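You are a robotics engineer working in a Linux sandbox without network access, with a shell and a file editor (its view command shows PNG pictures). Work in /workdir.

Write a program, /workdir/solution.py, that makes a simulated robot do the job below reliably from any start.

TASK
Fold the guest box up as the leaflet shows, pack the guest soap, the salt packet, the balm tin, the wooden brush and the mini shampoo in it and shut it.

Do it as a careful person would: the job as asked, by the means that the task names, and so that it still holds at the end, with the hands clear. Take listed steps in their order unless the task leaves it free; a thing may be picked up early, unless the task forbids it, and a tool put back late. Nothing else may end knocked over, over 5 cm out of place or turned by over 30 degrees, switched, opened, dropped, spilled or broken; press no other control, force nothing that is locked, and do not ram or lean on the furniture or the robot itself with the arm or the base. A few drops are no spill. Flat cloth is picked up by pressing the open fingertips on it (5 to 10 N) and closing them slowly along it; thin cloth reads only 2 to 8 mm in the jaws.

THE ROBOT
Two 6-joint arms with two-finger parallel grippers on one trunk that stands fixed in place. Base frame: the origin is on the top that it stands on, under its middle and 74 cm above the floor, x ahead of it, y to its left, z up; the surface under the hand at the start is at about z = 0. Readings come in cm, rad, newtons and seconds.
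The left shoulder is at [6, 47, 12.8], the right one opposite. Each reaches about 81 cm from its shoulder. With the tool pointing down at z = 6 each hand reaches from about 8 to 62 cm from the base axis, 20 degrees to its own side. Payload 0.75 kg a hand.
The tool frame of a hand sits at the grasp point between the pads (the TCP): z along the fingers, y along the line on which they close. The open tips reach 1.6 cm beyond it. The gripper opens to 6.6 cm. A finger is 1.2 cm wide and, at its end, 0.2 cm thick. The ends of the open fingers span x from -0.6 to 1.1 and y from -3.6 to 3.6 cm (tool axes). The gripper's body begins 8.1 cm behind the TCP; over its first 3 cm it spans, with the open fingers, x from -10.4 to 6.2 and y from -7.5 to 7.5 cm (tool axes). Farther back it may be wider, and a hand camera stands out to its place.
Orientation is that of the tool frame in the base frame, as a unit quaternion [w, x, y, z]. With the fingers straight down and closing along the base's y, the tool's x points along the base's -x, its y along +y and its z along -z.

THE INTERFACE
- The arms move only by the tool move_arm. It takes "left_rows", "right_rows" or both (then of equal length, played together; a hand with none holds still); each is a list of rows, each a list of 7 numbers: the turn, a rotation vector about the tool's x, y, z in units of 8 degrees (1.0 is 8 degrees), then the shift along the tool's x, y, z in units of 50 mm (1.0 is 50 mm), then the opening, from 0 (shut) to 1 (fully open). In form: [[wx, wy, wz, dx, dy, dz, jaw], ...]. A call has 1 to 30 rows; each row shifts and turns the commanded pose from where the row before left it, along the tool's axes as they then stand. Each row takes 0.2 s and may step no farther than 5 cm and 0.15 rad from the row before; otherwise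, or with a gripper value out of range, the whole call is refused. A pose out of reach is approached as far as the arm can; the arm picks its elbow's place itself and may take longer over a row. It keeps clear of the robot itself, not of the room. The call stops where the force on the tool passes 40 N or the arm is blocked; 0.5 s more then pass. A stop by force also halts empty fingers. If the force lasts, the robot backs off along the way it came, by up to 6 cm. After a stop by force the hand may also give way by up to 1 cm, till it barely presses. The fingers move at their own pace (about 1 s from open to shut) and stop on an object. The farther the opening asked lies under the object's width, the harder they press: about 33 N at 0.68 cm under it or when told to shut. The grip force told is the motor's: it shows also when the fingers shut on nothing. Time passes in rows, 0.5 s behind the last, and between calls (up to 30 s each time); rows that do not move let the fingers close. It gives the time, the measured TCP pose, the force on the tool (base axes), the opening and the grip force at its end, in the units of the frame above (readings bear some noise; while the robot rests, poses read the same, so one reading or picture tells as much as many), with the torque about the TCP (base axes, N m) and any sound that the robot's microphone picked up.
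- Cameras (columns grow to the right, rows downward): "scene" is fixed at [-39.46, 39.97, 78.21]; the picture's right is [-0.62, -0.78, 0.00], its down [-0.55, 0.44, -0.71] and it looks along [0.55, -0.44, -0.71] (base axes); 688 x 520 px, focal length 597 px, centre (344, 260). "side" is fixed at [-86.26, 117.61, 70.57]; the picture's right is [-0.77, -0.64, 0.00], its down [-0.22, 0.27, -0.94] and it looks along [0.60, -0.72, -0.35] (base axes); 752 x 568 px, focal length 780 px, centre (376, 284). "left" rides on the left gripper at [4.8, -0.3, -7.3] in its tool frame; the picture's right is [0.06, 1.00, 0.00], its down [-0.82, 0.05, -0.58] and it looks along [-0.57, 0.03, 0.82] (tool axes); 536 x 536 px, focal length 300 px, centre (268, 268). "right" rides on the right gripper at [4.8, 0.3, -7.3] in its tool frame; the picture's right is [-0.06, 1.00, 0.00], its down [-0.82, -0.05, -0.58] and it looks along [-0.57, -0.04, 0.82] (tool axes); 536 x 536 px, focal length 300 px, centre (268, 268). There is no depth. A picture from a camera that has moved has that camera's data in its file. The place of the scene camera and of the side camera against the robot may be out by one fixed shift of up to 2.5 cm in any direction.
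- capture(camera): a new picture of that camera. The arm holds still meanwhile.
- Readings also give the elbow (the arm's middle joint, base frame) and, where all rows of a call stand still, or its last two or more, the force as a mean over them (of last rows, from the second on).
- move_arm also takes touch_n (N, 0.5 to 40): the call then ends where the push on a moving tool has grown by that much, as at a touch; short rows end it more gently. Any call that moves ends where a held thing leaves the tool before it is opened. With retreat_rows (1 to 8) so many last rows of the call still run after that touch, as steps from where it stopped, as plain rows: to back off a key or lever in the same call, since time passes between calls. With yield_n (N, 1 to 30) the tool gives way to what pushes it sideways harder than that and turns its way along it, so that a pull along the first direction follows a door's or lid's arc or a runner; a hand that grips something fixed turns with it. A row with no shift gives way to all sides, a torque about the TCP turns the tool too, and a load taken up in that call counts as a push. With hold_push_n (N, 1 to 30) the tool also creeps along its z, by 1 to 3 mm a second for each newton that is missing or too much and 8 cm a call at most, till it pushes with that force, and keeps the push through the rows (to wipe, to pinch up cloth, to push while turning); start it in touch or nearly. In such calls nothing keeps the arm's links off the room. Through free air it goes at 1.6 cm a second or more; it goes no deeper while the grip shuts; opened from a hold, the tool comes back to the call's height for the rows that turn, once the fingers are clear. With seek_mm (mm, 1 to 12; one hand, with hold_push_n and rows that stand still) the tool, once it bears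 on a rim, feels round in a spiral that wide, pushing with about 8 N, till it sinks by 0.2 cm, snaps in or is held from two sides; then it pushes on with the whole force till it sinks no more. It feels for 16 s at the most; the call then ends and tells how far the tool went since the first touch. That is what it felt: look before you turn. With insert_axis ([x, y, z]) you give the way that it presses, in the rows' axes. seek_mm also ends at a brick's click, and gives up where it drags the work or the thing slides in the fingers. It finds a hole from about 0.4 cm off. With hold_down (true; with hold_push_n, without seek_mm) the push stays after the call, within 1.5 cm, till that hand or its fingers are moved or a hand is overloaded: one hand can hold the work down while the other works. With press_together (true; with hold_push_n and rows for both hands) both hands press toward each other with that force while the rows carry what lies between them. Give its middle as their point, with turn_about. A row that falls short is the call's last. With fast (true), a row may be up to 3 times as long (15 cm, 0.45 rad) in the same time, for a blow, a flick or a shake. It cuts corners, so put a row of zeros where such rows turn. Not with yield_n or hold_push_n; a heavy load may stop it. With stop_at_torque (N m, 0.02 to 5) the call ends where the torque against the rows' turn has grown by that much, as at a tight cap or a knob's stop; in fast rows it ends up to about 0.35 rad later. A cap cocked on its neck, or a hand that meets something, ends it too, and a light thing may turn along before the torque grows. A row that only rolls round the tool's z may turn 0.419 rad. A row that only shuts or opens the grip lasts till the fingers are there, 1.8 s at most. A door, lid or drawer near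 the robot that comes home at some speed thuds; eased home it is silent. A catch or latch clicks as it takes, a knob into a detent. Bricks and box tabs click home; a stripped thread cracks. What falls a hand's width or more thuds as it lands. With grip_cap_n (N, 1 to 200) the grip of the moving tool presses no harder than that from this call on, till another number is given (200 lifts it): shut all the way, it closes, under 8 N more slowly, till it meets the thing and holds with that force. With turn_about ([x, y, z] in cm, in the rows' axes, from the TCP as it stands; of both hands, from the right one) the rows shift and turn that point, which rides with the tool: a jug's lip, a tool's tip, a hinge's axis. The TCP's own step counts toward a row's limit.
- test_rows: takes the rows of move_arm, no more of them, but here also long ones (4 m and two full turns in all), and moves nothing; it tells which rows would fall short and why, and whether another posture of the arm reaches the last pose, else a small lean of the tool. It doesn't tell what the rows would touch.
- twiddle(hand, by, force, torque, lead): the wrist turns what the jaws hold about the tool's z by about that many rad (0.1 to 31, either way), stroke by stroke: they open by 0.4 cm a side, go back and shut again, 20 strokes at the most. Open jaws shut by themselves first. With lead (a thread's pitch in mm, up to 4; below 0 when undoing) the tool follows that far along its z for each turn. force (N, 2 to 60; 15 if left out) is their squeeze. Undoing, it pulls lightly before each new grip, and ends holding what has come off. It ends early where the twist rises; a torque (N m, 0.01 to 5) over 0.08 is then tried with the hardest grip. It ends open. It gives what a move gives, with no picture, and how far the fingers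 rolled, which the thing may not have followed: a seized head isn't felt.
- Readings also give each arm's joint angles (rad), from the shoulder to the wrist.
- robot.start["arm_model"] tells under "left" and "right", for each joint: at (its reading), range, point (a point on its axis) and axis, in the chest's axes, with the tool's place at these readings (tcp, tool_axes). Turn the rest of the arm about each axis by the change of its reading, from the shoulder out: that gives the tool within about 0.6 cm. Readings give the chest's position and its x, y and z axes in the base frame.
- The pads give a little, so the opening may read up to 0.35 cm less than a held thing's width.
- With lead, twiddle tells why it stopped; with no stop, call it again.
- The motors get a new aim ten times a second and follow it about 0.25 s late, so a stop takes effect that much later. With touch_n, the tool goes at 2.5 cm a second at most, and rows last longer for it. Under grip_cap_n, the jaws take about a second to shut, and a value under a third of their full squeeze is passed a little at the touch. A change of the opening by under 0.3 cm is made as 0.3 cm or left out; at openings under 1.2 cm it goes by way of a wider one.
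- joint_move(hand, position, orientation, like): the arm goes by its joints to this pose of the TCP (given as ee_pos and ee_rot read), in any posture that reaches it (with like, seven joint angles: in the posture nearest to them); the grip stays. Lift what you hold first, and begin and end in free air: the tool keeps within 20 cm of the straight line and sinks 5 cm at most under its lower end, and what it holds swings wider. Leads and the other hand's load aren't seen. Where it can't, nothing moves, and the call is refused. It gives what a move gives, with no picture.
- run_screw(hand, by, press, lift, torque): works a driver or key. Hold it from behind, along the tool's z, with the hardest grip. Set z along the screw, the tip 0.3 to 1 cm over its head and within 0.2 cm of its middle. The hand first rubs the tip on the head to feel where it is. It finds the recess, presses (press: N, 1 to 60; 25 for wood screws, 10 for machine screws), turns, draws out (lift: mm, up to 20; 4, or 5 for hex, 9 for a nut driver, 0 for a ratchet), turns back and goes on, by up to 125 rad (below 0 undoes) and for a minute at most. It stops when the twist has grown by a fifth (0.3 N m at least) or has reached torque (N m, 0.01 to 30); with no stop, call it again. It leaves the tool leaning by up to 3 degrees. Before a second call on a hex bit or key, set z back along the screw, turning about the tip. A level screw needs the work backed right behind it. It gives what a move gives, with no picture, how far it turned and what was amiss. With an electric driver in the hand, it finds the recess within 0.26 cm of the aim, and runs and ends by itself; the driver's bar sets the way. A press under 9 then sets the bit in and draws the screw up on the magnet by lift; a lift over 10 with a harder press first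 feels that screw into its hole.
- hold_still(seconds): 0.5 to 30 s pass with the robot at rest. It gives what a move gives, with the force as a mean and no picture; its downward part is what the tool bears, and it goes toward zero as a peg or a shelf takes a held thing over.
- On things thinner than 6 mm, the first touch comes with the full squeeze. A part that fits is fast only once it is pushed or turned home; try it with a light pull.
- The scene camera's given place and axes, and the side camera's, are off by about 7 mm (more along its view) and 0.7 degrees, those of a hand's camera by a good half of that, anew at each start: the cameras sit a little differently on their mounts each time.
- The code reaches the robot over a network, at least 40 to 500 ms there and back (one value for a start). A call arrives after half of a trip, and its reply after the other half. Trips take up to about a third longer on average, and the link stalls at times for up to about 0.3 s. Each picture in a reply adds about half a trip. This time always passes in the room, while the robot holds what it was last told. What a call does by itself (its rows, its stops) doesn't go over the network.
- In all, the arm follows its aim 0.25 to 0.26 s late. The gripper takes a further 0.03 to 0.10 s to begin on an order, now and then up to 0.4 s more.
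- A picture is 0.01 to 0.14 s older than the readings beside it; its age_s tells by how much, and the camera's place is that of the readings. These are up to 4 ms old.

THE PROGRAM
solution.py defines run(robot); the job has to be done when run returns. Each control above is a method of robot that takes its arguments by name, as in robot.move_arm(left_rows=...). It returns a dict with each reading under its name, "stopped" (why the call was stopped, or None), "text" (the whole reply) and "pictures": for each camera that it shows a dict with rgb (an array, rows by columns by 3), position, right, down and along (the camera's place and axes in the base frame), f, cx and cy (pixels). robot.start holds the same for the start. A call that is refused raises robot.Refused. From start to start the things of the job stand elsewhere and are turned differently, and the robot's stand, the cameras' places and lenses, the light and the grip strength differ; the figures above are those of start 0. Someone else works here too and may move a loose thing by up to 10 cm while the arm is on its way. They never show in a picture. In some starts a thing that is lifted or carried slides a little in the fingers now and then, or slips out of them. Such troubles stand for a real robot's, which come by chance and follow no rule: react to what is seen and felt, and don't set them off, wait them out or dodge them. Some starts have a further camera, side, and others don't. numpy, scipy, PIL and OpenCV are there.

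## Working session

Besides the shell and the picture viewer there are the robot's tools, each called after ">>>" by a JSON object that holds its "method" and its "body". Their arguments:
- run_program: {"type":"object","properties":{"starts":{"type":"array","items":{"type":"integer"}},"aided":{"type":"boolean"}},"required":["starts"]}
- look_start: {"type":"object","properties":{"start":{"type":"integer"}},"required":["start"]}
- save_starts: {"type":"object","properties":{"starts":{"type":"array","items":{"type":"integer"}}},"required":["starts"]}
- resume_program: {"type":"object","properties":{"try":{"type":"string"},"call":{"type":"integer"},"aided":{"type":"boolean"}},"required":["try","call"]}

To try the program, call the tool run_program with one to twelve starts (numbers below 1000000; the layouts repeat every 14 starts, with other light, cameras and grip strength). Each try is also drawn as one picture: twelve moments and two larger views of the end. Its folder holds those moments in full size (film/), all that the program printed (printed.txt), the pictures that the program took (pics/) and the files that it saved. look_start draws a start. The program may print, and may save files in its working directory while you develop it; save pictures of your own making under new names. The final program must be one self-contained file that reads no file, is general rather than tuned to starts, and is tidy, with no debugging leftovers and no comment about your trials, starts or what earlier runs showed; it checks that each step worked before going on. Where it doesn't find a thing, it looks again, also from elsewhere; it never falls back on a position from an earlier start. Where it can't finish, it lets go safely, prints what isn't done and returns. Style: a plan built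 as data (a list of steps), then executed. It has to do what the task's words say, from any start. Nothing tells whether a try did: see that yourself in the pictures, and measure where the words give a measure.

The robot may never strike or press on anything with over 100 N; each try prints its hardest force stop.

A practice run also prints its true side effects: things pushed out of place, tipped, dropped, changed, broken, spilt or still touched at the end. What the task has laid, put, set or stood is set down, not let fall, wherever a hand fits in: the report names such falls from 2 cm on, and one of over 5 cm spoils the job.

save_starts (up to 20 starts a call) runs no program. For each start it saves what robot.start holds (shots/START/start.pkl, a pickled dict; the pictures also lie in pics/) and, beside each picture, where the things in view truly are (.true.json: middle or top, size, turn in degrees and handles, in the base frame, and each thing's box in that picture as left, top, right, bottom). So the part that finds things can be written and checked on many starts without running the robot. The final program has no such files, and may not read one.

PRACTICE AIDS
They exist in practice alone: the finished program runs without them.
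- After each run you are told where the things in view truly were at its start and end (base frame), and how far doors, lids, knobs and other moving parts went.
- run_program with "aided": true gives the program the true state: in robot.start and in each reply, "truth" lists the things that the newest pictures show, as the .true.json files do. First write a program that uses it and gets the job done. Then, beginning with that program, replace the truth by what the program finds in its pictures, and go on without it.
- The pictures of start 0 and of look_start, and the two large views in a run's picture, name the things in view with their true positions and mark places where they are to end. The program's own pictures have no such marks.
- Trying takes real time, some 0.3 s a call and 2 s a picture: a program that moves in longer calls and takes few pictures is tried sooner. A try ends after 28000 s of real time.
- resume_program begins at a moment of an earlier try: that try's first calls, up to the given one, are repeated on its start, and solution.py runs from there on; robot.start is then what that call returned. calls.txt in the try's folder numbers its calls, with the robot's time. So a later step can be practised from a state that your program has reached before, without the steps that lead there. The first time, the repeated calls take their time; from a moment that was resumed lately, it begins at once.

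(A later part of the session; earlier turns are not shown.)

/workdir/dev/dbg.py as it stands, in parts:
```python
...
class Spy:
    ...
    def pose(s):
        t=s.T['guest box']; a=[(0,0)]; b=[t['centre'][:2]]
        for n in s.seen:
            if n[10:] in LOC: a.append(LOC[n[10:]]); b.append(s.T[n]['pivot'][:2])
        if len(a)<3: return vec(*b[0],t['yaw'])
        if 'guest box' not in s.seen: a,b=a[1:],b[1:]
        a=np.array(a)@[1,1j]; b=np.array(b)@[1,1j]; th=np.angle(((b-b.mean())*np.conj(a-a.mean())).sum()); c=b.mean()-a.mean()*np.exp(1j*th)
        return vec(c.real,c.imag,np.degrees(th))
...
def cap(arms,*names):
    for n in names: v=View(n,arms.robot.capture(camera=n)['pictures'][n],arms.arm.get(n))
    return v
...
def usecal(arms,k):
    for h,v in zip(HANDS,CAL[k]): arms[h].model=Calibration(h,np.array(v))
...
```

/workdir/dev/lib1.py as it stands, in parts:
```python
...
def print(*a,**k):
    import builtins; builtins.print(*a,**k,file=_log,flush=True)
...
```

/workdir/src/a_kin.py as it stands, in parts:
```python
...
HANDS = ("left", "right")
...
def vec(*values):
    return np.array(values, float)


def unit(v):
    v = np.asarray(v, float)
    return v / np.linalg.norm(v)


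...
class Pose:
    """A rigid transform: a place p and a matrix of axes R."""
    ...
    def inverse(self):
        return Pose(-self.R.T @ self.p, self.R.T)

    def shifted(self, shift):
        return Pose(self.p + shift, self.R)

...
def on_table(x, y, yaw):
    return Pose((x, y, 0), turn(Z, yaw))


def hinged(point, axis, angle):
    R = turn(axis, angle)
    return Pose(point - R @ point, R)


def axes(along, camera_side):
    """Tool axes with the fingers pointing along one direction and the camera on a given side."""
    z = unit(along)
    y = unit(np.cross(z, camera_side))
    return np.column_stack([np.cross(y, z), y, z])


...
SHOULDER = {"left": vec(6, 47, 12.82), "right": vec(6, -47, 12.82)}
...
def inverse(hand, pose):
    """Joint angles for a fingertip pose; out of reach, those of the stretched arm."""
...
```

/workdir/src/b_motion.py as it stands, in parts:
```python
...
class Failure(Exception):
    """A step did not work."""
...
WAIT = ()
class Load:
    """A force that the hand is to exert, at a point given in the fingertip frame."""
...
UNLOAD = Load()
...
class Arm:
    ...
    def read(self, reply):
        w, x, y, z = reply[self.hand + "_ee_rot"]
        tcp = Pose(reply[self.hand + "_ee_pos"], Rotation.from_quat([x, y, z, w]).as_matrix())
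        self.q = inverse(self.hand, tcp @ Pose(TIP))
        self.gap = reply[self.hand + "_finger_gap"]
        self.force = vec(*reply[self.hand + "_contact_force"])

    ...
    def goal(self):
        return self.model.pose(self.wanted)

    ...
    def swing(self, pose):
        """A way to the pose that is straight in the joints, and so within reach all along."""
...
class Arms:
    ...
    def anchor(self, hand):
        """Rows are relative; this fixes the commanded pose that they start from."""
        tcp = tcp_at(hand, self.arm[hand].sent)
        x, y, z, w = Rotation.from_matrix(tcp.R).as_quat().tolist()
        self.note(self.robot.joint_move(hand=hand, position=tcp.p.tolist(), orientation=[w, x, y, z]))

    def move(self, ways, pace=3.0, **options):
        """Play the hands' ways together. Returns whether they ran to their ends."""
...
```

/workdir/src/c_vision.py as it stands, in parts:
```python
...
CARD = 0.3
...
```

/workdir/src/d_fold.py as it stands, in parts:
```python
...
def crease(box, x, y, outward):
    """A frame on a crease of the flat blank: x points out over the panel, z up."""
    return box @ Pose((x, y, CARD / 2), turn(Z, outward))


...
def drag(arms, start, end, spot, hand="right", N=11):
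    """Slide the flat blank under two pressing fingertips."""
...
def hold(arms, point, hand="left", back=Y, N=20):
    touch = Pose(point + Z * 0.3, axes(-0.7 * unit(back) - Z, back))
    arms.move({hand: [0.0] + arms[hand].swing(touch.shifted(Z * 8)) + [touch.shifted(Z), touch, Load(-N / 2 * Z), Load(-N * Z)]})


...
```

```bash
cd /workdir && cat src/c_vision.py src/d_fold.py
```

```text
# ---------------------------------------------------------------- pictures

CARD = 0.3
OUTLINE = np.array([
    (0, -20.25), (3.6, -20.25), (3.7, -20.56), (6.9, -20.56), (7.0, -20.25), (9.08, -20.25), (9.37, -15.13),
    (9.37, -14.46), (9.9, -14.83), (13.73, -14.83), (14.76, -12.8), (14.76, -8.83), (14.95, -8.83),
    (14.95, 8.83), (14.76, 8.83), (14.76, 12.8), (13.73, 14.83), (9.9, 14.83), (9.2, 14.99), (10.42, 15.36),
    (11.81, 16.71), (12.86, 18.32), (13.68, 19.97), (13.68, 29.22), (9.24, 31.03), (9.24, 31.77),
    (8.68, 31.8), (7.53, 36.2), (0, 36.2)])


def outline_samples(spacing=0.5):
    """Points on the flat blank's rim and their outward normals."""
    points, normals = [], []
    for a, b in zip(OUTLINE, OUTLINE[1:]):
        length = np.linalg.norm(b - a)
        count = int(length / spacing) if length > 0.9 else 0
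        for k in range(count):
            points.append([*(a + (b - a) * (k + 0.5) / count), CARD])
            normals.append([(b - a)[1] / length, (a - b)[0] / length, 0])
    mirror = vec(-1, 1, 1)
    return np.r_[points, points * mirror], np.r_[normals, normals * mirror]


RIM, RIM_NORMALS = outline_samples()


def sample(image, pixels):
    return map_coordinates(image, [pixels[..., 1] - 0.5, pixels[..., 0] - 0.5], order=1, mode="nearest")


class View:
    """A picture, with its camera's pose as far as that is known."""

    def __init__(self, name, picture, arm=None):
        self.name, self.rgb = name, np.asarray(picture["rgb"])
        self.f, self.centre = picture["f"], vec(picture["cx"], picture["cy"])
        given = np.column_stack([picture["right"], picture["down"], picture["along"]])
        self.camera = Pose(picture["position"], Rotation.from_matrix(given).as_matrix())
        if arm is not None:
            self.q, self.gap = arm.q, arm.gap
            self.camera = arm.model.camera(arm.q)
        smooth = cv2.GaussianBlur(self.rgb, (0, 0), 0.7).astype(np.float32)
        red, blue = smooth[..., 0], smooth[..., 2]
        self.blueness = (blue - red) / (blue + red + 25)
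        card = ((self.blueness > 0.22) & (blue > 55)).astype(np.uint8)
        self.card = cv2.morphologyEx(card, cv2.MORPH_CLOSE, np.ones((5, 5), np.uint8))
        self.ground = ((self.blueness < 0.08) & (smooth.max(2) > 95) & (self.card == 0)).astype(np.uint8)
        self.outside = (cv2.distanceTransform(self.ground, cv2.DIST_L2, 5)
                        - cv2.distanceTransform(self.card, cv2.DIST_L2, 5))

    def pixels(self, points, camera=None):
        local = (camera or self.camera).inverse() @ points
        return local[..., :2] / np.maximum(local[..., 2:], 0.5) * self.f + self.centre

    def shows(self, pixels, margin=3):
        size = vec(*self.rgb.shape[1::-1])
        return np.all((pixels > margin) & (pixels < size - margin), axis=-1)

    def card_edges(self, pixels, normals, span):
        """Near each pixel, along its normal, the place where the card ends, and whether there is one."""
        steps = np.arange(-span, span + 0.1, 0.5)
        profile = sample(self.blueness, pixels[:, None] + normals[:, None] * steps[:, None])
        drop = profile[:, :-2] - profile[:, 2:]
        peak = drop.max(1)
        near = abs(np.arange(drop.shape[1]) - drop.argmax(1)[:, None]) < 4
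        weight = np.clip(drop - peak[:, None] / 2, 0, None) * near
        edges = pixels + normals * (weight @ steps[1:-1] / (weight.sum(1) + 1e-9) + 0.8)[:, None]
        found = (self.shows(pixels, span) & (peak > 0.08) & (sample(self.blueness, edges - 3.5 * normals) > 0.22)
                 & (sample(self.ground.astype(np.float32), edges + 4 * normals) > 0.5))
        return edges, found


def rim_seen_from(camera):
    """The rim's points at the height at which this camera (in the blank's frame) sees the card end."""
    points = RIM.copy()
    points[((camera.p - RIM) * RIM_NORMALS).sum(1) > 0, 2] = 0.18
    return points


def match_blank(view, camera):
    """Fit the camera's pose in the flat blank's frame. Gives it with the rim points and their edges."""
    def moved(x):
        return Pose(camera.p + x[:3], from_rotvec(x[3:] / 30) @ camera.R)

    x = np.zeros(6)
    for _ in range(3):
        points = RIM[view.shows(view.pixels(RIM, moved(x)), 8)]
        if len(points) < 30:
            return None
        x = least_squares(lambda x: np.r_[sample(view.outside, view.pixels(points, moved(x))), 1.5 * x],
                          x, loss="soft_l1", f_scale=3, max_nfev=30).x
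    for span in (8, 4, 3):
        points = rim_seen_from(moved(x))
        pixels = view.pixels(points, moved(x))
        along = view.pixels(points + 0.05 * np.cross(RIM_NORMALS, Z), moved(x)) - pixels
        normals = np.c_[along[:, 1], -along[:, 0]] / (np.linalg.norm(along, axis=1)[:, None] + 1e-9)
        edges, found = view.card_edges(pixels, normals, span)
        if found.sum() < 50:
            return None
        points, edges, normals = points[found], edges[found], normals[found]
        fit = least_squares(lambda x: np.r_[((view.pixels(points, moved(x)) - edges) * normals).sum(1), 0.25 * x],
                            x, loss="soft_l1", f_scale=0.7)
        x = fit.x
    good = abs(fit.fun[:-6]) < 1.0
    return moved(x), points[good], edges[good], normals[good]


FINGER_CORNERS = np.array([(0.5, -3.34, 0), (0.5, 3.34, 0)])


def fingertip_pixels(views):
    """Where the open fingers' near corners lie in a hand camera's pictures."""
    bright = np.max([view.rgb.max(2) for view in views], axis=0).astype(np.float32)
    bright = cv2.resize(cv2.GaussianBlur(bright, (0, 0), 0.6), None, fx=3, fy=3, interpolation=cv2.INTER_CUBIC)
    rows, columns = np.nonzero(cv2.morphologyEx((bright < 100).astype(np.uint8), cv2.MORPH_OPEN, np.ones((3, 3))))
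    dark = (np.c_[columns, rows] + 0.5) / 3
    corners = []
    for side, expected in zip((1, -1), views[0].pixels(FINGER_CORNERS, MOUNT[views[0].name])):
        near = dark[np.linalg.norm(dark - expected, axis=1) < 85]
        if len(near) == 0:
            return None
        corners.append(near[np.argmax(near @ vec(0.55 * side, -0.83))] + vec(0.4 * side, -0.6))
    return np.array(corners)


def fit_calibration(sightings, placements, models):
    """Fit the arms' errors and the blank's placements to sightings (view, placement's index, match)."""
    hands = [hand for hand in HANDS if any(view.name == hand for view, _, _ in sightings)]
    tips = {hand: fingertip_pixels([view for view, _, _ in sightings if view.name == hand]) for hand in hands}
    count = 3 * len(placements)

    def unpack(x):
        errors = x[count:].reshape(-1, 18) * ERROR_SPREAD
        return x[:count].reshape(-1, 3), {hand: Calibration(hand, e) for hand, e in zip(hands, errors)}

    def misfit(x):
        places, fitted = unpack(x)
        parts = [x[count:]]
        for view, index, (_, points, edges, normals) in sightings:
            camera = on_table(*places[index]).inverse() @ fitted[view.name].camera(view.q)
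            parts.append(((view.pixels(points, camera) - edges) * normals).sum(1) / 2)
        for hand in hands:
            if tips[hand] is not None:
                view = next(view for view, _, _ in sightings if view.name == hand)
                parts.append((view.pixels(FINGER_CORNERS, fitted[hand].mount) - tips[hand]).ravel())
        return np.concatenate(parts)

    start = np.concatenate([np.ravel(placements)] + [models[hand].values / ERROR_SPREAD for hand in hands])
    fit = least_squares(misfit, start, loss="soft_l1", f_scale=2, max_nfev=25)
    return (*unpack(fit.x), 2 * np.std(fit.fun))


def looking(hand, place, target, top):
    """The fingertip pose at which the hand's camera looks from a place at a target, with a given top side."""
    along = unit(np.asarray(target, float) - place)
    right = unit(np.cross(along, top))
    return Pose(place, np.column_stack([right, np.cross(along, right), along])) @ MOUNT[hand].inverse()


# ---------------------------------------------------------------- folding

def crease(box, x, y, outward):
    """A frame on a crease of the flat blank: x points out over the panel, z up."""
    return box @ Pose((x, y, CARD / 2), turn(Z, outward))


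def leaning(tilt, side):
    """Tool axes in a crease's frame: closing across the crease, leaning outward by tilt."""
    return axes((-sin(tilt), 0, -cos(tilt)), Y * side)


def on_panel(radius, angle, off=0.0):
    """A point in a crease's frame, on a panel folded to this angle; off is toward its outer face."""
    return vec(radius * cos(angle) + off * sin(angle), 0, radius * sin(angle) - off * cos(angle))


def by_inner(point, tilt, side, gap):
    return Pose(point + vec(cos(tilt), 0, -sin(tilt)) * gap / 2, leaning(tilt, side))


def by_outer(point, tilt, side, gap):
    return by_inner(point, tilt, side, -gap)


def prise(arms, frame, width, side, hand="right", N=21, capn=12, P=5):
    """Start a flat panel's fold: one fingertip pins the card, the other lifts the panel by its edge."""
    arm = arms[hand]
    opening = min(FULL_GAP, width + 1.3)
    down = frame @ by_outer(vec(width + 0.45, 0, -0.2), 2.4, side, opening)
    arms.move({hand: [opening] + arm.swing(down.shifted(Z * 7)) + [down.shifted(Z), down.shifted(-0.25 * Z), WAIT, down, Load(-9 * Z)]})
    arms.move({hand: [opening - 0.9, WAIT, WAIT]})
    gap, held = arm.gap, frame.inverse() @ arm.pose
    pin = held.p - X * gap / 2 + Z * 0.12
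    inner = arm.pose.R.T @ frame.R @ (-X * gap / 2)
    push = frame.R @ vec(-P, 0, -N)
    arms.move({hand: [frame @ by_inner(pin, 2.4, side, gap), Load(push, inner / 2), width - 0.8, WAIT]}, grip_cap_n=capn)
    way = [frame @ by_inner(pin - Z * 0.2 * sin(tilt), tilt, side, gap) for tilt in range(-2, -47, -4)]
    arms.move({hand: [(way[0], Load(push, inner))] + way[1:]})
    lifted = arm.gap > width - 0.6
    clear = way[5]
    arms.move({hand: [(way[-1].shifted(Z * 0.5), FULL_GAP, UNLOAD), way[-2].shifted(Z * 0.8), clear.shifted(Z * 1.3), clear.shifted(Z * 3)]},
              grip_cap_n=200)
    return lifted


def fold_over(arms, frame, width, side, hand="right", upto=140, flat=False):
    """Take a started panel and turn it well over its crease, so that it springs back about upright."""
    radius = width - 1.9
    def pinch(angle, tilt):
        return frame @ Pose(on_panel(radius, angle), leaning(tilt, side))
    def tip(angle, tilt, gap):
        return frame @ by_outer(on_panel(radius, angle, CARD / 2), tilt, side, gap), gap
    fork = frame @ Pose(on_panel(radius + 0.3, 28, 0.45), leaning(25, side))
    arms.move({hand: [(fork.shifted(Z * 2.2), 3.6), WAIT, WAIT, fork]}, pace=1.0)
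    arms.move({hand: [1.6, WAIT, (pinch(40, 25), 0.0), pinch(53, 25), pinch(65, 25), WAIT]})
    if arms[hand].gap < 0.1:
        raise Failure("the fingers missed the panel")
    arms.move({hand: [pinch(angle, 90 - angle) for angle in range(70, upto + 1, 5)]})
    if not flat:
        arms.move({hand: [pinch(angle, 90 - angle) for angle in range(upto - 5, 79, -5)]
                   + [3.0, WAIT, WAIT, pinch(80, 10).shifted(Z * 5)]})
        return
    arms.move({hand: [tip(143, -46, 0.7), tip(146, -41, 1.3), tip(148, -35, 1.7), tip(150, -29, 2.1),
                      tip(151, -23, 2.5), tip(152, -17, 2.9), tip(153, -11, 3.3), tip(155, -5, 3.7), tip(158, 1, 3.7)]})
    arms.move({hand: [tip(163, 7, 3.7), tip(168, 10, 3.7), tip(173, 10, 3.7), tip(178, 10, 3.7), Load(-15 * Z)]})
    arms.move({hand: [UNLOAD] + [tip(angle, 10, 3.7) for angle in range(170, 119, -10)]})
    away = frame @ Pose(vec(-1.2, 0, 4), leaning(0, side))
    arms.move({hand: [(away, FULL_GAP), WAIT, away.shifted(Z * 4)]}, pace=1.0)


def drag(arms, start, end, spot, hand="right", N=11):
    """Slide the flat blank under two pressing fingertips."""
    arm = arms[hand]
    point = on_table(*start) @ vec(*spot, 0.23)
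    first = Pose(point, axes(-Z, SHOULDER[hand] - point))
    arms.move({hand: [FULL_GAP] + arm.swing(first.shifted(Z * 7)) + [first.shifted(Z), first.shifted(-0.2 * Z), WAIT, first, Load(-N * Z)]})
    grip = on_table(*start).inverse() @ first
    poses = [on_table(*(start + (end - start) * s)) @ grip for s in np.linspace(0, 1, 11)]
    arms.move({hand: [(b, Load(N * (0.35 * unit(b.p - a.p) - Z))) for a, b in zip(poses, poses[1:])]}, pace=1.2)
    arms.move({hand: [Load(-4 * Z), UNLOAD, arm.goal.shifted(Z * 4)]})


def hold(arms, point, hand="left", back=Y, N=20):
    touch = Pose(point + Z * 0.3, axes(-0.7 * unit(back) - Z, back))
    arms.move({hand: [0.0] + arms[hand].swing(touch.shifted(Z * 8)) + [touch.shifted(Z), touch, Load(-N / 2 * Z), Load(-N * Z)]})


def fold_ear(arms, box, sx, sy, lean=0, hand="right"):
    """Push a side's ear round with one finger, then squeeze it flat against the side."""
    R = box.R @ axes((0, sin(lean), -cos(lean)), -Y)
    def at(inner, outer, v, z=3.2):
        p = vec(sx * (9.64 + (inner + outer) / 2), sy * (8.83 + v) + 2 * sin(lean), z)
        return Pose(box @ p, R), outer - inner
    arms.move({hand: [2.0] + arms[hand].swing(at(3.6, 5.6, 3.2, 9)[0]) + [at(3.6, 5.6, 3.2)]})
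    arms.move({hand: [at(2, 4, 3.2), at(0.5, 3.6, 3.3), at(-0.5, 3.6, 3.3), at(-1.5, 3.6, 3.2)]}, pace=1.0)
    arms.move({hand: [at(-2.4, 3.6, 2.5), at(-3, 3.5, 1.5), at(-3, 3.5, 0)]}, pace=1.0)
    arms.move({hand: [at(-3, 2.5, -0.6), at(-3, 1.5, -1.2), at(-2.8, 0.7, -1.8), at(-2.4, 0.4, -2.4), at(-1.8, 0.3, -2.9)]}, pace=1.0)
    arms.move({hand: [at(-1.1, 0.3, -3.1), at(0, 0, -3.2), WAIT, WAIT]}, pace=1.0)
    arms.move({hand: [at(-1.2, 0.4, -3.1), at(-2.3, 0.5, -2.5), at(-3, 0.7, -1.5), at(-3, 1.5, -0.5), at(-3, 2.5, 0.7), at(-3, 3.5, 2), at(-3, 3.5, 2.2, 9)]}, pace=1.5)
```

```bash
cd /workdir && cat dev/dbg.py dev/mk.sh tmp/exp.py; ls dev tmp runs
```

```text
import pickle, builtins, os, traceback, time
from PIL import Image
np.set_printoptions(precision=2,suppress=True,linewidth=220)
_log=open('log.txt','w')
def log(*a): builtins.print(*a,file=_log,flush=True)
LOC={'back wall':(0,9.15),'front wall':(0,-9.15),'right side':(9.64,0),'left side':(-9.64,0)}
class Spy:
    """Wraps the robot: counts calls, keeps the truth, saves pictures."""
    def __init__(s,robot):
        s.r=robot; s.start=robot.start; s.Refused=robot.Refused; s.n=0; s.T={}; s.note(robot.start); s.rec=[]
    def note(s,r):
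        s.seen=[t['name'] for t in r.get('truth') or []]
        for t in r.get('truth') or []: s.T[t['name']]=t
    def pose(s):
        t=s.T['guest box']; a=[(0,0)]; b=[t['centre'][:2]]
        for n in s.seen:
            if n[10:] in LOC: a.append(LOC[n[10:]]); b.append(s.T[n]['pivot'][:2])
        if len(a)<3: return vec(*b[0],t['yaw'])
        if 'guest box' not in s.seen: a,b=a[1:],b[1:]
        a=np.array(a)@[1,1j]; b=np.array(b)@[1,1j]; th=np.angle(((b-b.mean())*np.conj(a-a.mean())).sum()); c=b.mean()-a.mean()*np.exp(1j*th)
        return vec(c.real,c.imag,np.degrees(th))
    def state(s):
        if not s.T: return ''
        t=s.T['guest box']
        return (f"| {t['centre'][0]} {t['centre'][1]} {t['yaw']:.0f} "+(f"tilt {t['tilt']} " if t['tilt'] else '') if 'guest box' in s.seen else '')+' '.join(''.join(w[0] for w in n.split()[2:]).upper()+f"={s.T[n]['now']:.0f}" for n in sorted(s.seen) if 'now' in s.T[n] and abs(s.T[n]["now"])>0.7)
    def __getattr__(s,name):
        def call(**kw):
            r=getattr(s.r,name)(**kw); s.n+=1; s.note(r)
            if name=='capture':
                c=kw['camera']; Image.fromarray(r['pictures'][c]['rgb']).save(f'c{s.n:03d}_{c}.png'); log(f'#{s.n} cap',c,s.state())
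            else:
                extra=[l for l in r['text'].split('\n') if not l.startswith(('time','left_','right_','chest','left joints','right joints','stops so far'))]
                if extra: log('   !!',[e[:170] for e in extra])
            return r
        return call
_move=Arms.move
def _logged(s,ways,*a,**k):
    ok=_move(s,ways,*a,**k)
    F=getattr(s,'dbgframe',Pose()).inverse()
    for i,h in enumerate(ways if not getattr(s,'quiet',0) or not ok else []):
        A=s[h]
        f=lambda v,n:' '.join(f'{x:.{n}f}' for x in v)
        log(f"#{s.robot.n} {s.reply['time']:.0f}s {h[0]} at",f(F@A.pose.p,getattr(s,'dig',1)),'err',f(F.R@(A.pose.p-A.goal.p),1),'F',f(F.R@A.force,0),*(['M',f(F.R@vec(*s.reply[h+'_moment']),2)] if getattr(s,'dbgM',0) else []),'gap',A.gap,round(s.reply[h+'_grasp_force']),s.robot.state() if i==0 else '')
    for h in ways: A=s[h]; s.robot.rec.append((h,A.q,A.wanted,A.sent,A.force,vec(*s.reply[h+'_moment'])))
    if not ok and getattr(s,'strict',True) and 'touch_n' not in k: raise Failure('stopped')
    return ok
Arms.move=_logged
PARK=vec(0.9,-0.55,1.55,0,1.9,0)
def park(arms,*hands):
    arms.move({h:arms[h].swing(arms[h].model.pose(PARK*[1 if h=='right' else -1,1,1,1,1,1])) for h in hands})
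def cap(arms,*names):
    for n in names: v=View(n,arms.robot.capture(camera=n)['pictures'][n],arms.arm.get(n))
    return v
VIEWS={'right':[((14,-22,24),(0,0),100),((18,-14,23),(0,4),-20),((12,-5,25),(0,12),-150),((20,-25,24),(2,-2),-90),((16,0,24),(2,14),150)],
       'left':[((14,16,25),(0,22),-100),((20,8,24),(0,18),20),((13,0,25),(0,10),150),((17,-8,23),(0,2),80),((15,-6,24),(0,6),-140)]}
def calibrate(arms):
    place=arms.robot.pose(); S=[]
    park(arms,*HANDS)
    for h in ('right','left'):
        for cam,tg,roll in VIEWS[h]:
            cam=vec(*cam); top=turn(Z,roll)@unit((SHOULDER[h]-cam)*[1,1,0])
            pose=looking(h,cam,on_table(*place)@vec(*tg,0),top)
            if not arms[h].reaches(pose): log('skip',h,cam,arms[h].model.joints(pose)); continue
            arms.move({h:arms[h].swing(pose)+[None]})
            v=cap(arms,h); m=match_blank(v,on_table(*place).inverse()@v.camera)
            if m: S.append((v,0,m)); log(len(m[1]))
        park(arms,h)
    t=time.time(); places,models,rms=fit_calibration(S,[place],{h:arms[h].model for h in HANDS})
    log('cal',time.time()-t,rms,places,place)
    G=on_table(*place)@on_table(*places[0]).inverse()
    for h in HANDS:
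        b=G@models[h].base; v=models[h].values.copy(); v[9:12]=to_rotvec(b.R); v[6:9]=b@SHOULDER[h]-SHOULDER[h]
        arms[h].model=Calibration(h,v); log(h,v.round(4).tolist())
def run(robot):
    arms=Arms(Spy(robot))
    try: experiment(arms,arms.robot)
    except Failure as e: log('FAIL',e)
    except Exception: log(traceback.format_exc())
    pickle.dump(arms.robot.rec,open('rec.pkl','wb'))
CAL={0:([0.0163,0.0072,-0.0109,-0.0265,0.0502,0.0252,0.864,0.3892,-0.0905,-0.0028,-0.0034,-0.0107,-0.2892,-0.1414,0.6692,0.0012,0.0042,0.0009],[-0.0192,-0.0052,0.0067,0.0898,-0.0068,0.0429,-0.2493,-0.2735,-0.0438,0.0035,0.0002,-0.015,-0.2419,0.1323,-0.1284,-0.0044,-0.0047,0.0008]),
 7:([-0.0258,0.0102,-0.0157,0.0982,0.0388,0.0124,0.1788,-0.5487,-0.2161,0.0031,-0.0016,-0.0034,0.5872,0.2759,-0.8003,0.0011,0.0023,-0.0013],[0.0101,-0.002,0.0116,-0.0347,0.0234,-0.0309,0.6287,0.1089,0.0235,0.0006,-0.0025,0.0007,-0.9168,-0.1632,0.4547,-0.007,-0.0015,0.0])}
def usecal(arms,k):
    for h,v in zip(HANDS,CAL[k]): arms[h].model=Calibration(h,np.array(v))
def jmove(arms,h,pose):
    A=arms[h]; q=A.model.joints(pose); t=forward(h,q)@Pose(-TIP); x,y,z,w=Rotation.from_matrix(t.R).as_quat()
    arms.reply=arms.robot.joint_move(hand=h,position=[float(v) for v in t.p],orientation=[float(v) for v in (w,x,y,z)])
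    for a in arms.arm.values(): a.read(arms.reply)
    A.sent=A.wanted=q; A.lead=np.zeros(6)
    log(f"#{arms.robot.n} t={arms.reply['time']} jmove",h,np.degrees(A.q-q).round(2))
def by_finger(p,R,side,gap=FULL_GAP):
    """pose with the finger lying toward `side` at p"""
    return Pose(p-R[:,1]*np.sign(R[:,1]@side)*gap/2,R)

#!/bin/bash
cd /workdir; cat src/*.py dev/dbg.py - > solution.py; python3 -m py_compile solution.py
def experiment(arms,spy):
    usecal(arms,0)
    for h in HANDS: arms.anchor(h)
    drag(arms,spy.pose(),vec(6.5,-23.5,0),(0,0))
    for s,side in ((1,-1),(-1,1)):
        for op in (prise,fold_over):
          for k in range(3):
            F=crease(on_table(*spy.pose()),9.64*s,0,0 if s>0 else 180); arms.dbgframe=F
            if op(arms,F,5.31,side)!=False: break
    cap(arms,'scene')
    arms.dbgframe=B=on_table(*spy.pose())
    hold(arms,B@vec(7.5,28,CARD))
    for sx,sy,lean in ((-1,-1,0),(1,-1,0),(1,1,0),(-1,1,25)):
        arms.dbgframe=B=on_table(*spy.pose())
        fold_ear(arms,B,sx,sy,lean)
    cap(arms,'scene')
dev:
boxposes.npy
dbg.py
errmodel.py
errmodel2.py
fitdead.py
fitkp.py
geo.py
layouts.py
lib0.py
lib1.py
mk.sh
mont.py
plot.py
rect.py
refine_outline.py
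vis0.py

runs:
002_start0
003_start0
004_start11
004_start6
004_start7
005_start11
005_start7
005_start8
006_start8
007_start0
007_start7
008_start0
009_start0
010_start0
011_start0
012_start0
013_start0
014_start0
015_start0
016_start0
017_start0
018_start0
019_start0
020_start0
021_start0
022_start0
023_start0
024_start0
025_start0
026_start0
027_start0
028_start0
029_start0
030_start0
031_start0
032_start0
033_start0
034_start0

tmp:
a.png
b.png
cal.pkl
e.py
exp.py
m0.png
m1.png
m2.png
o.py
```

View /workdir/start0/pics/000_scene.png

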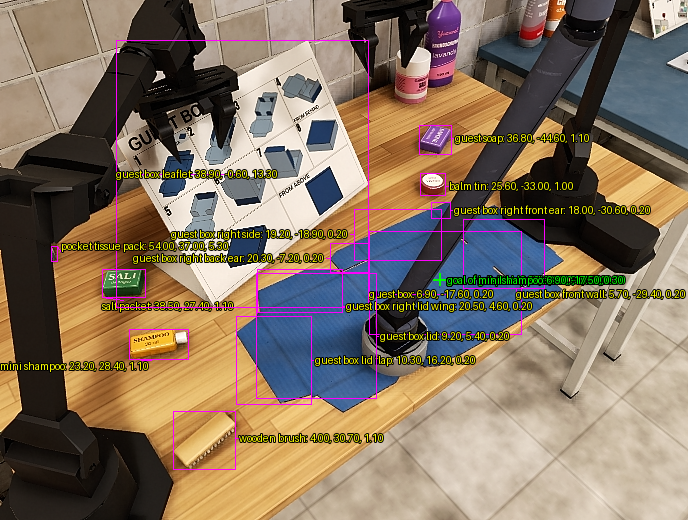

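```bash
cd /workdir && cat shots/0/pics/*scene*.true.json | python3 -c "
import json,sys
d=json.load(sys.stdin)
for t in (d if isinstance(d,list) else d.get('things',d)): print(t)
" | cut -c1-420; ls runs/034_start0 runs/034_start0/film; cut -c1-200 runs/034_start0/log.txt | tail -32
```

```text
{'name': 'guest box', 'centre': [6.9, -17.6, 0.2], 'size': [19.3, 18.3, 0.3], 'yaw': -6.0, 'tilt': 0, 'foot_top_z': [0.0, 0.3], 'box': [369, 231, 521, 334]}
{'name': 'guest soap', 'centre': [36.8, -44.6, 1.1], 'size': [7.5, 5.0, 2.2], 'yaw': 117.0, 'tilt': 0, 'foot_top_z': [0.0, 2.2], 'box': [419, 125, 451, 154]}
{'name': 'guest box inside', 'top': [6.9, -17.5, 0.3], 'size': [16.6, 14.6], 'yaw': -6.0}
{'name': 'salt packet', 'centre': [38.5, 27.4, 1.1], 'size': [6.0, 4.2, 2.2], 'yaw': -124.0, 'tilt': 0, 'foot_top_z': [0.0, 2.2], 'box': [102, 269, 145, 297]}
{'name': 'balm tin', 'centre': [25.6, -33.0, 1.0], 'size': [5.0, 5.0, 2.0], 'yaw': 54.0, 'tilt': 0, 'foot_top_z': [0.0, 2.0], 'box': [420, 173, 445, 195]}
{'name': 'wooden brush', 'centre': [4.0, 30.7, 1.1], 'size': [8.2, 3.0, 2.2], 'yaw': 99.0, 'tilt': 0, 'foot_top_z': [0.0, 2.2], 'box': [173, 411, 235, 469]}
{'name': 'mini shampoo', 'centre': [23.2, 28.4, 1.1], 'size': [8.6, 3.4, 2.1], 'yaw': -113.0, 'tilt': 0, 'foot_top_z': [0.0, 2.1], 'box': [129, 329, 188, 359]}
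{'name': 'guest box leaflet', 'centre': [38.9, -0.6, 13.3], 'size': [42.0, 19.3, 26.5], 'yaw': -77.0, 'tilt': 0, 'foot_top_z': [0.0, 26.5], 'box': [116, 40, 368, 307]}
{'name': 'guest box right lid wing', 'centre': [20.5, 4.6, 0.2], 'handles': [[22.2, 5.7, 0.2]], 'moves': 'turns', 'axis': [-0.1, -0.99, 0.0], 'pivot': [18.4, 4.5, 0.2], 'now': 0.0, 'shut_open': [90.0, 0.0], 'box': [257, 269, 342, 312]}
{'name': 'guest box right side', 'centre': [19.2, -18.9, 0.2], 'moves': 'turns', 'axis': [-0.1, -0.99, 0.0], 'pivot': [16.5, -18.6, 0.2], 'now': 0.0, 'shut_open': [90.0, 0.0], 'box': [354, 209, 441, 260]}
{'name': 'guest box right front ear', 'centre': [18.0, -30.6, 0.2], 'handles': [[17.3, -32.8, 0.2]], 'moves': 'turns', 'axis': [-0.99, 0.1, 0.0], 'pivot': [18.3, -27.6, 0.2], 'now': -0.0, 'shut_open': [90.0, 0.0], 'box': [431, 202, 450, 218]}
{'name': 'guest box right back ear', 'centre': [20.3, -7.2, 0.2], 'handles': [[20.1, -4.9, 0.2]], 'moves': 'turns', 'axis': [0.99, -0.1, 0.0], 'pivot': [20.1, -10.1, 0.2], 'now': 0.0, 'shut_open': [90.0, 0.0], 'box': [330, 243, 369, 272]}
{'name': 'guest box lid flap', 'centre': [10.3, 16.2, 0.2], 'handles': [[10.5, 17.7, 0.2]], 'moves': 'turns', 'axis': [0.99, -0.1, 0.0], 'pivot': [10.1, 14.0, 0.2], 'now': 0.0, 'shut_open': [90.0, 0.0], 'box': [236, 316, 311, 404]}
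{'name': 'guest box lid', 'centre': [9.2, 5.4, 0.2], 'moves': 'turns', 'axis': [0.99, -0.1, 0.0], 'pivot': [8.4, -3.2, 0.2], 'now': 0.0, 'shut_open': [90.0, 0.0], 'box': [256, 273, 376, 398]}
{'name': 'pocket tissue pack', 'centre': [54.0, 37.0, 5.3], 'size': [5.5, 2.6, 10.5], 'yaw': -98.0, 'tilt': 0, 'foot_top_z': [0.0, 10.5], 'box': [51, 246, 57, 261]}
{'name': 'guest box front wall', 'centre': [5.7, -29.4, 0.2], 'moves': 'turns', 'axis': [-0.99, 0.1, 0.0], 'pivot': [6.0, -26.7, 0.2], 'now': -0.0, 'shut_open': [90.0, 0.0], 'box': [463, 219, 544, 288]}
runs/034_start0:
c034_scene.png
calls.txt
film
film.png
log.txt
pics
printed.txt
rec.pkl
solution.py

runs/034_start0/film:
00_74s.png
01_88s.png
02_95s.png
03_111s.png
04_128s.png
05_139s.png
06_159s.png
07_170s.png
08_186s.png
09_209s.png
10_220s.png
11_232s.png
#25 159s r at 2.4 0.2 -0.1 err -0.0 0.2 -0.0 F 1 1 8 gap 6.59 0 | 5.9 -22.2 -6 LS=8 RS=70
#26 160s r at 2.3 0.1 -0.1 err -0.1 0.1 -0.0 F -2 1 5 gap 5.78 3 | 6.0 -22.2 -6 LS=8 RS=70
#27 166s r at 2.3 0.2 -0.1 err -0.0 0.0 0.0 F 6 -2 20 gap 5.74 10 | 6.0 -22.3 -6 LS=8 RS=70
#28 170s r at 1.2 0.5 2.0 err -0.2 0.3 -0.3 F 5 -2 13 gap 4.92 10 | 6.5 -22.4 -5 LS=56 RS=70
#29 172s r at 2.1 0.1 4.3 err -0.1 -0.0 0.1 F 0 -0 -2 gap 6.59 0 | 6.5 -22.4 -5 LS=24 RS=70
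#30 175s r at 3.5 -0.1 1.4 err 0.0 -0.1 0.1 F 0 -0 1 gap 3.59 0 | 6.5 -22.4 -5 LS=24 RS=70
#31 177s r at 1.5 -0.0 3.5 err 0.1 -0.0 0.4 F 3 -2 5 gap 0.21 33 | 7.1 -22.4 -5 LS=62 RS=70
#32 181s r at -2.7 -0.3 2.7 err -0.1 -0.3 0.5 F -1 4 9 gap 0.19 33 | 6.4 -22.1 -5 LBE=-2 LFE=-2 LS=138 RBE=-1 RS=70
#33 186s r at 0.7 0.0 8.5 err 0.1 0.0 0.2 F -1 0 -2 gap 2.98 0 | 6.5 -22.1 -5 LBE=-1 LFE=-1 LS=71 RBE=-1 RS=70
#34 cap scene | 6.5 -22.1 -5 LBE=-1 LFE=-1 LS=71 RBE=-1 RS=70
#35 191s l at 7.3 28.1 0.5 err -0.2 0.1 -0.1 F 1 -1 12 gap 0.0 26 | 6.5 -22.1 -5 LBE=-1 LFE=-1 LS=71 RBE=-1
#36 194s r at -14.2 -12.3 3.6 err 0.1 -0.3 0.4 F 0 0 1 gap 1.99 0 | 6.5 -22.1 -5 LFE=-1 LS=71 RBE=-1
#37 195s r at -10.8 -12.2 3.4 err -0.1 -0.2 0.2 F -3 0 0 gap 5.11 0 | 6.8 -22.2 -4 tilt 1 FW=-3 IW=1 LFE=13 LS=108 RBE=-1 WT=1
#38 197s r at -10.2 -8.8 3.5 err -0.3 0.0 0.3 F -1 -3 0 gap 6.54 0 | 7.6 -22.4 -3 IW=1 LFE=1 LS=117 RBE=-1 WT=1
#39 199s r at -9.1 -5.8 3.4 err -0.2 0.1 0.2 F -1 -3 1 gap 2.09 0 | 7.7 -22.4 -3 IW=1 LBE=-1 LFE=1 LS=106 WT=1
#40 200s r at -9.7 -5.5 3.3 err -0.1 0.1 0.1 F 1 -3 -0 gap 0.0 24 | 7.7 -22.4 -3 LBE=-1 LFE=1 LS=87 RBE=-1 WT=1
#41 203s r at -9.8 -11.1 9.1 err 0.1 -0.0 0.1 F -0 -0 -2 gap 6.48 0 | 9.3 -22.8 0 LS=71 RBE=-1 WT=1
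#42 207s r at 14.2 -12.1 3.5 err -0.0 -0.1 0.3 F 1 0 2 gap 1.96 0 | 9.3 -22.8 0 IW=1 RBE=-1 RFE=-1 RS=70 WT=1
#43 209s r at 10.8 -12.2 3.3 err 0.1 -0.1 0.1 F 4 2 -0 gap 5.04 0 | 9.1 -22.8 0 FW=-2 IW=1 RBE=-1 RFE=11 RS=107 WT=1
#44 210s r at 10.2 -9.1 3.3 err 0.3 -0.2 0.1 F 2 -4 2 gap 6.44 0 | 8.0 -22.5 -2 IW=1 RBE=-1 RFE=1 RS=112
#45 212s r at 9.2 -5.9 3.3 err 0.3 0.0 0.1 F 0 -4 1 gap 2.03 0 | 8.0 -22.5 -2 IW=1 RBE=-1 RFE=1 RS=101
#46 213s r at 9.9 -5.5 3.3 err 0.2 0.1 0.1 F -2 -1 0 gap 0.0 26 | 8.0 -22.5 -2 IW=1 RBE=-1 RFE=1 RS=81
#47 216s r at 9.9 -11.2 9.0 err 0.1 -0.1 -0.0 F 1 -0 -1 gap 6.48 0 | 7.1 -22.2 -3 IW=1 RBE=-1 RFE=1 RS=70
#48 220s r at 14.3 11.9 3.3 err 0.0 -0.1 0.1 F -1 1 1 gap 1.99 0 | 7.1 -22.2 -3 RBE=-1 RFE=1 RS=70
#49 222s r at 11.1 11.9 3.2 err 0.4 -0.1 0.0 F 3 5 1 gap 5.09 0 | 7.1 -22.2 -3 tilt 1 BW=-3 LBE=-1 L=2 RBE=11 RS=110
#50 223s r at 10.2 9.0 3.3 err 0.3 0.2 0.1 F 3 3 1 gap 6.5 0 | 6.2 -22.0 -5 LBE=-1 RBE=1 RFE=-1 RS=126
#51 225s r at 9.0 6.0 3.3 err 0.1 0.1 0.1 F 1 5 0 gap 2.13 0 | 6.1 -22.0 -5 LBE=-1 RBE=1 RFE=-1 RS=111
#52 226s r at 9.7 5.7 3.3 err 0.1 0.1 0.1 F 1 3 -0 gap 0.0 26 | 6.1 -22.0 -5 RBE=1 RFE=-1 RS=92
#53 229s r at 10.0 11.0 9.0 err 0.1 0.0 0.0 F -1 -1 -2 gap 6.55 0 | 5.8 -21.8 -6 BW=-1 LBE=-1 L=1 RS=71
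   !! ["right hand out of reach, approached as far as the arm can: row 7 (row 7: the arm would meet the robot's body; short by 0.4 cm and 0.0 rad)"]
#54 232s r at -5.4 14.1 8.7 err 0.0 0.0 0.0 F -1 2 1 gap 2.01 0 | 5.8 -21.8 -6 BW=-1 LBE=-1 LS=70 L=1 RS=71
FAIL stopped
```

```bash
cd /workdir && python3 - <<'EOF'
import re
s=open('src/d_fold.py').read()
i=s.index('def hold(')
s=s[:i]+'''def hold(arms, point, hand="left", back=Y, N=20):
    touch = Pose(point + Z * 0.3, axes(-0.7 * unit(back) - Z, back))
    arms.move({hand: [0.0] + arms[hand].swing(touch.shifted(Z * 8)) + [touch.shifted(Z), touch.shifted(-0.5 * Z), WAIT, WAIT]})
    touch = touch.shifted(Z * (arms[hand].pose.p - touch.p))
    arms.move({hand: [touch, Load(-N / 2 * Z), Load(-N * Z)]})


def unhold(arms, hand="left"):
    arms.move({hand: [UNLOAD, arms[hand].goal.shifted(Z * 8)]})


def roll_ear(arms, box, sx, sy, upto=150, hand="right"):
    """Pinch an ear and turn it inward about its upright crease."""
    pinch = Pose((sx * 9.64, sy * 12.7, 3.5), axes(-Z, Y * sy))
    def at(angle):
        return box @ hinged(vec(sx * 9.64, sy * 8.83, 0), Z, sx * sy * angle) @ pinch
    out = box.R @ X * sx
    first = Pose(at(0).p, at(8).R)
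    arms.move({hand: [4.0] + arms[hand].swing(first.shifted(1.4 * out + 6 * Z)) + [first.shifted(1.4 * out)]})
    arms.move({hand: [2.0, WAIT, (first.shifted(0.8 * out), 1.3), first.shifted(0.3 * out), (first, 0.0), WAIT, WAIT]})
    if arms[hand].gap < 0.1:
        raise Failure("the fingers missed the ear")
    arms.move({hand: [at(a) for a in range(12, 91, 6)]})
    arms.move({hand: [at(a) for a in range(96, upto + 1, 6)]})
    arms.move({hand: [at(a) for a in range(upto - 6, 77, -6)] + [2.0, WAIT, WAIT, at(78).shifted(Z * 6)]})


def squeeze_ear(arms, box, sx, sy, hand="right"):
    """Push a turned ear on round with one finger, then squeeze it flat against the side."""
    R = box.R @ axes(-Z, -Y)
    def at(inner, outer, v, z=3.2):
        p = vec(sx * (9.64 + (inner + outer) / 2), sy * (8.83 + v), z)
        return Pose(box @ p, R), outer - inner
    arms.move({hand: [6.5] + arms[hand].swing(at(-3, 3.5, 3.2, 9)[0]) + [at(-3, 3.5, 3.2)]})
    arms.move({hand: [at(-3, 3.5, 1.5), at(-3, 3.5, 0)]}, pace=1.0)
    arms.move({hand: [at(-3, 2.5, -0.6), at(-3, 1.5, -1.2), at(-2.8, 0.7, -1.8), at(-2.4, 0.4, -2.4), at(-1.8, 0.3, -2.9)]}, pace=1.0)
    arms.move({hand: [at(-1.1, 0.3, -3.1), at(0, 0, -3.2), WAIT, WAIT]}, pace=1.0)
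    arms.move({hand: [at(-1.2, 0.4, -3.1), at(-2.3, 0.5, -2.5), at(-3, 0.7, -1.5), at(-3, 1.5, -0.5), at(-3, 2.5, 0.7), at(-3, 3.5, 2), at(-3, 3.5, 2.2, 9)]}, pace=1.5)
'''
open('src/d_fold.py','w').write(s)
s=open('dev/dbg.py').read().replace('+[None]','+[WAIT]')
open('dev/dbg.py','w').write(s)
EOF
dev/mk.sh <<'EOF'
def experiment(arms,spy):
    usecal(arms,0)
    for h in HANDS: arms.anchor(h)
    cap(arms,'scene')
    drag(arms,spy.pose(),vec(6.5,-24.3,-5),(0,0))
    cap(arms,'scene')
    arms.dbgframe=B=on_table(*spy.pose())
    hold(arms,B@vec(5,28,CARD))
    arms.move({'right':[arms['right'].goal.shifted(Z*6)]})
    for sx,sy in ((-1,-1),(1,-1),(1,1),(-1,1)):
        arms.dbgframe=B=on_table(*spy.pose())
        roll_ear(arms,B,sx,sy,150 if sy<0 else 168)
        cap(arms,'scene')
EOF
```

```text
(no output)
```

>>> {"method": "resume_program", "body": {"try": "034_start0", "call": 59, "aided": true}}

```text
start 0: the program ran to its end; ended at 224 s after 17 calls; force stops 0; side effects: guest box lid is still touched; picture: runs/035_start0/film.png
truly, at the start (base frame, cm): guest box middle [6.9, -17.6, 0.2], turned -6.0 degrees; guest soap middle [36.8, -44.6, 1.1], turned 117.0 degrees; guest box inside top [6.9, -17.5, 0.3], turned -6.0 degrees; salt packet middle [38.5, 27.4, 1.1], turned -124.0 degrees; balm tin middle [25.6, -33.0, 1.0], turned 54.0 degrees; wooden brush middle [4.0, 30.7, 1.1], turned 99.0 degrees; mini shampoo middle [23.2, 28.4, 1.1], turned -113.0 degrees; guest box leaflet middle [38.9, -0.6, 13.3], turned -77.0 degrees; guest box right lid wing middle [20.5, 4.6, 0.2], turned to 0.0 degrees (shut 90.0, open 0.0); guest box right side middle [19.2, -18.9, 0.2], turned to 0.0 degrees (shut 90.0, open 0.0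); guest box right front ear middle [18.0, -30.6, 0.2], turned to -0.0 degrees (shut 90.0, open 0.0); guest box right back ear middle [20.3, -7.2, 0.2], turned to 0.0 degrees (shut 90.0, open 0.0); guest box lid flap middle [10.3, 16.2, 0.2], turned to 0.0 degrees (shut 90.0, open 0.0); guest box lid middle [9.2, 5.4, 0.2], turned to 0.0 degrees (shut 90.0, open 0.0); pocket tissue pack middle [54.0, 37.0, 5.3], turned -98.0 degrees; guest box front wall middle [5.7, -29.4, 0.2], turned to -0.0 degrees (shut 90.0, open 0.0)
truly, at the end (base frame, cm): guest box middle [6.6, -23.8, 0.2], turned -5.0 degrees; guest soap middle [36.8, -44.6, 1.1], turned 117.0 degrees; guest box inside top [6.6, -23.7, 0.3], turned -5.0 degrees; salt packet middle [38.5, 27.4, 1.1], turned -124.0 degrees; balm tin middle [25.6, -33.0, 1.0], turned 54.0 degrees; wooden brush middle [4.0, 30.7, 1.1], turned 99.0 degrees; mini shampoo middle [23.2, 28.4, 1.1], turned -113.0 degrees; guest box right front ear middle [16.2, -36.4, 2.6], turned to -1.0 degrees (shut 90.0, open 0.0); guest box lid flap middle [9.4, 10.0, 0.2], turned to 0.2 degrees (shut 90.0, open 0.0); guest box lid middle [8.5, -0.8, 0.2], turned to 0.3 degrees (shut 90.0, open 0.0); guest box right lid wing middle [19.8, -1.4, 0.2], turned to 0.1 degrees (shut 90.0, open 0.0); guest box right side middle [17.1, -24.7, 2.7], turned to 69.7 degrees (shut 90.0, open 0.0); guest box front wall middle [5.6, -35.6, 0.2], turned to 0.2 degrees (shut 90.0, open 0.0); guest box wall top middle [5.4, -38.6, 0.2], turned to -0.0 degrees (shut 90.0, open 0.0); guest box inner wall middle [5.1, -41.5, 0.2], turned to 0.0 degrees (shut 90.0, open 0.0); guest box left lid wing middle [-2.7, 0.5, 0.2], turned to 0.1 degrees (shut 90.0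, open 0.0)
truly, parts that move: guest box right lid wing turns from 90 (shut) to 0 (open) degrees: 0 at the start, 0 to 0.1 on the way, 0.1 at the end; guest box right side turns from 90 (shut) to 0 (open) degrees: 0 at the start, 0 to 137.9 on the way, 69.7 at the end; guest box right front ear turns from 90 (shut) to 0 (open) degrees: -0 at the start, -2 to -0 on the way, -1 at the end; guest box right back ear turns from 90 (shut) to 0 (open) degrees: 0 at the start, -2 to 0.1 on the way, -1 at the end; guest box lid flap turns from 90 (shut) to 0 (open) degrees: 0 at the start, 0 to 0.2 on the way, 0.2 at the end; guest box lid turns from 90 (shut) to 0 (open) degrees: 0 at the start, 0 to 2 on the way, 0.3 at the end; guest box front wall turns from 90 (shut) to 0 (open) degrees: -0 at the start, -0 to 0.2 on the way, 0.2 at the end; guest box wall top turns from 90 (shut) to 0 (open) degrees: -0 at the start, -0 to -0 on the way, -0 at the end
```

```bash
cd /workdir && cut -c1-200 runs/035_start0/log.txt
```

```text
#3 cap scene | 6.5 -22.1 -5 LBE=-1 LFE=-1 LS=71 RBE=-1 RS=70
#4 191s r at 6.4 -22.2 0.2 err -0.1 -0.1 -0.0 F -0 -1 4 gap 6.59 0 | 6.5 -22.1 -5 LBE=-1 LFE=-1 LS=71 RBE=-1 RFE=-1 RS=70
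#5 194s r at 6.5 -24.3 0.2 err -0.0 -0.0 -0.0 F 0 8 11 gap 6.57 0 | 6.5 -23.9 -5 LBE=-1 LFE=-1 LS=70 RBE=-1 RFE=-1 RS=70
#6 195s r at 6.4 -24.3 4.3 err -0.1 0.0 0.1 F 0 -1 -2 gap 6.59 0 | 6.5 -23.9 -5 LBE=-1 LFE=-1 LS=70 RBE=-1 RFE=-1 RS=70
#7 cap scene | 6.5 -23.9 -5 LBE=-1 LFE=-1 LS=70 RBE=-1 RFE=-1 RS=70
#8 201s l at 5.1 27.9 0.5 err 0.1 -0.1 0.4 F 1 2 8 gap 0.0 23 | 6.5 -24.0 -5 LBE=-1 LS=70 RBE=-1 RS=70
#9 202s l at 4.9 28.0 0.5 err -0.1 0.0 -0.0 F 1 -8 18 gap 0.0 22 | 6.5 -23.9 -5 LS=70 RBE=-1 RS=70
#10 204s r at -0.1 -0.3 10.3 err -0.1 0.1 0.0 F -1 -0 -3 gap 6.59 0 | 6.5 -23.9 -5 LS=70 RBE=-1 RS=70
#11 206s r at -11.1 -12.6 3.7 err -0.0 0.1 0.2 F -1 0 1 gap 3.99 0 | 6.5 -23.8 -5 LFE=-1 LS=70
#12 209s r at -9.6 -12.7 3.5 err 0.1 -0.0 0.0 F 0 3 -1 gap 0.19 33 | 6.4 -23.8 -5 LFE=8 LS=89
#13 212s r at -5.8 -8.7 3.6 err -0.1 0.1 0.1 F 1 -3 -0 gap 0.17 34 | 6.5 -23.8 -5 LFE=90 LS=90 RFE=-1
#14 215s r at -7.8 -5.2 3.6 err -0.0 0.2 0.1 F 1 1 -1 gap 0.19 33 | 6.5 -23.8 -5 LFE=149 LS=89 L=2
#15 219s r at -5.9 -9.7 9.4 err 0.0 -0.1 -0.1 F 0 0 -1 gap 1.98 0 | 6.6 -23.8 -5 LFE=76 LS=71
#16 cap scene | 6.6 -23.8 -5 LFE=76 LS=71
   !! ["right hand out of reach, approached as far as the arm can: row 17 (row 17: the arm would meet the robot's body; short by 0.4 cm and 0.0 rad)", "stopped in row 17 (right hand): the arm was bloc
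#17 224s r at 10.8 -12.9 8.1 err 0.0 0.0 0.0 F 0 1 -2 gap 3.97 0 | 6.6 -23.8 -5 RFE=-1 RS=70
FAIL stopped
```

```bash
cd /workdir && python3 - <<'EOF'
s=open('src/d_fold.py').read()
i=s.index('def drag('); j=s.index('def roll_ear(')
s=s[:i]+'''def hold(arms, hand, point, back=None, N=20):
    """Press the card on the table with the shut fingers, upright or leaning toward back."""
    arm = arms[hand]
    R = axes(-Z, SHOULDER[hand] - point) if back is None else axes(-0.7 * unit(back) - Z, back)
    touch = Pose(point + Z * (0.25 if back is None else 0.5), R)
    arms.move({hand: [0.0] + arm.swing(touch.shifted(Z * 9)) + [touch.shifted(Z), touch.shifted(-0.35 * Z), WAIT, WAIT]})
    arms.move({hand: [touch.shifted(Z * (arm.pose.p - touch.p)), Load(-N / 2 * Z), Load(-N * Z)]})


def unhold(arms, *hands):
    arms.move({hand: [Load(-4 * Z), UNLOAD, arms[hand].goal.shifted(Z * 9)] for hand in hands})


def slide(arms, hands, start, end, N=11):
    """Slide the blank under the pressing hands."""
    count = int(np.ceil(max(np.hypot(*(end - start)[:2]) + abs(end[2] - start[2]) * 0.55, 3)))
    ways = {}
    for hand in hands:
        first = arms[hand].goal
        spot = on_table(*start).inverse() @ first.p
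        points = [on_table(*(start + (end - start) * s)) @ spot for s in np.linspace(0, 1, count + 1)]
        ways[hand] = [(Pose(b, first.R), Load(N * (0.35 * (b - a) / (np.linalg.norm(b - a) + 0.02) - Z))) for a, b in zip(points, points[1:])]
        ways[hand].append(Load(-N * Z))
    arms.move(ways)


'''+s[j:]
open('src/d_fold.py','w').write(s)
EOF
dev/mk.sh <<'EOF'
def experiment(arms,spy):
    usecal(arms,0)
    for h in HANDS: arms.anchor(h)
    cap(arms,'scene')
    B=on_table(*spy.pose())
    hold(arms,'left',B@vec(4,34,0),Y,11)
    hold(arms,'right',B@vec(0,0,0),None,11)
    slide(arms,HANDS,spy.pose(),vec(3.5,-20.5,7))
    unhold(arms,'right')
    arms.move({'left':[Load(-20*Z)]})
    cap(arms,'scene')
    for sx,sy in ((-1,-1),(1,-1),(1,1),(-1,1)):
        arms.dbgframe=B=on_table(*spy.pose())
        roll_ear(arms,B,sx,sy,150 if sy<0 else 168)
        cap(arms,'scene')
EOF
```

```text
(no output)
```

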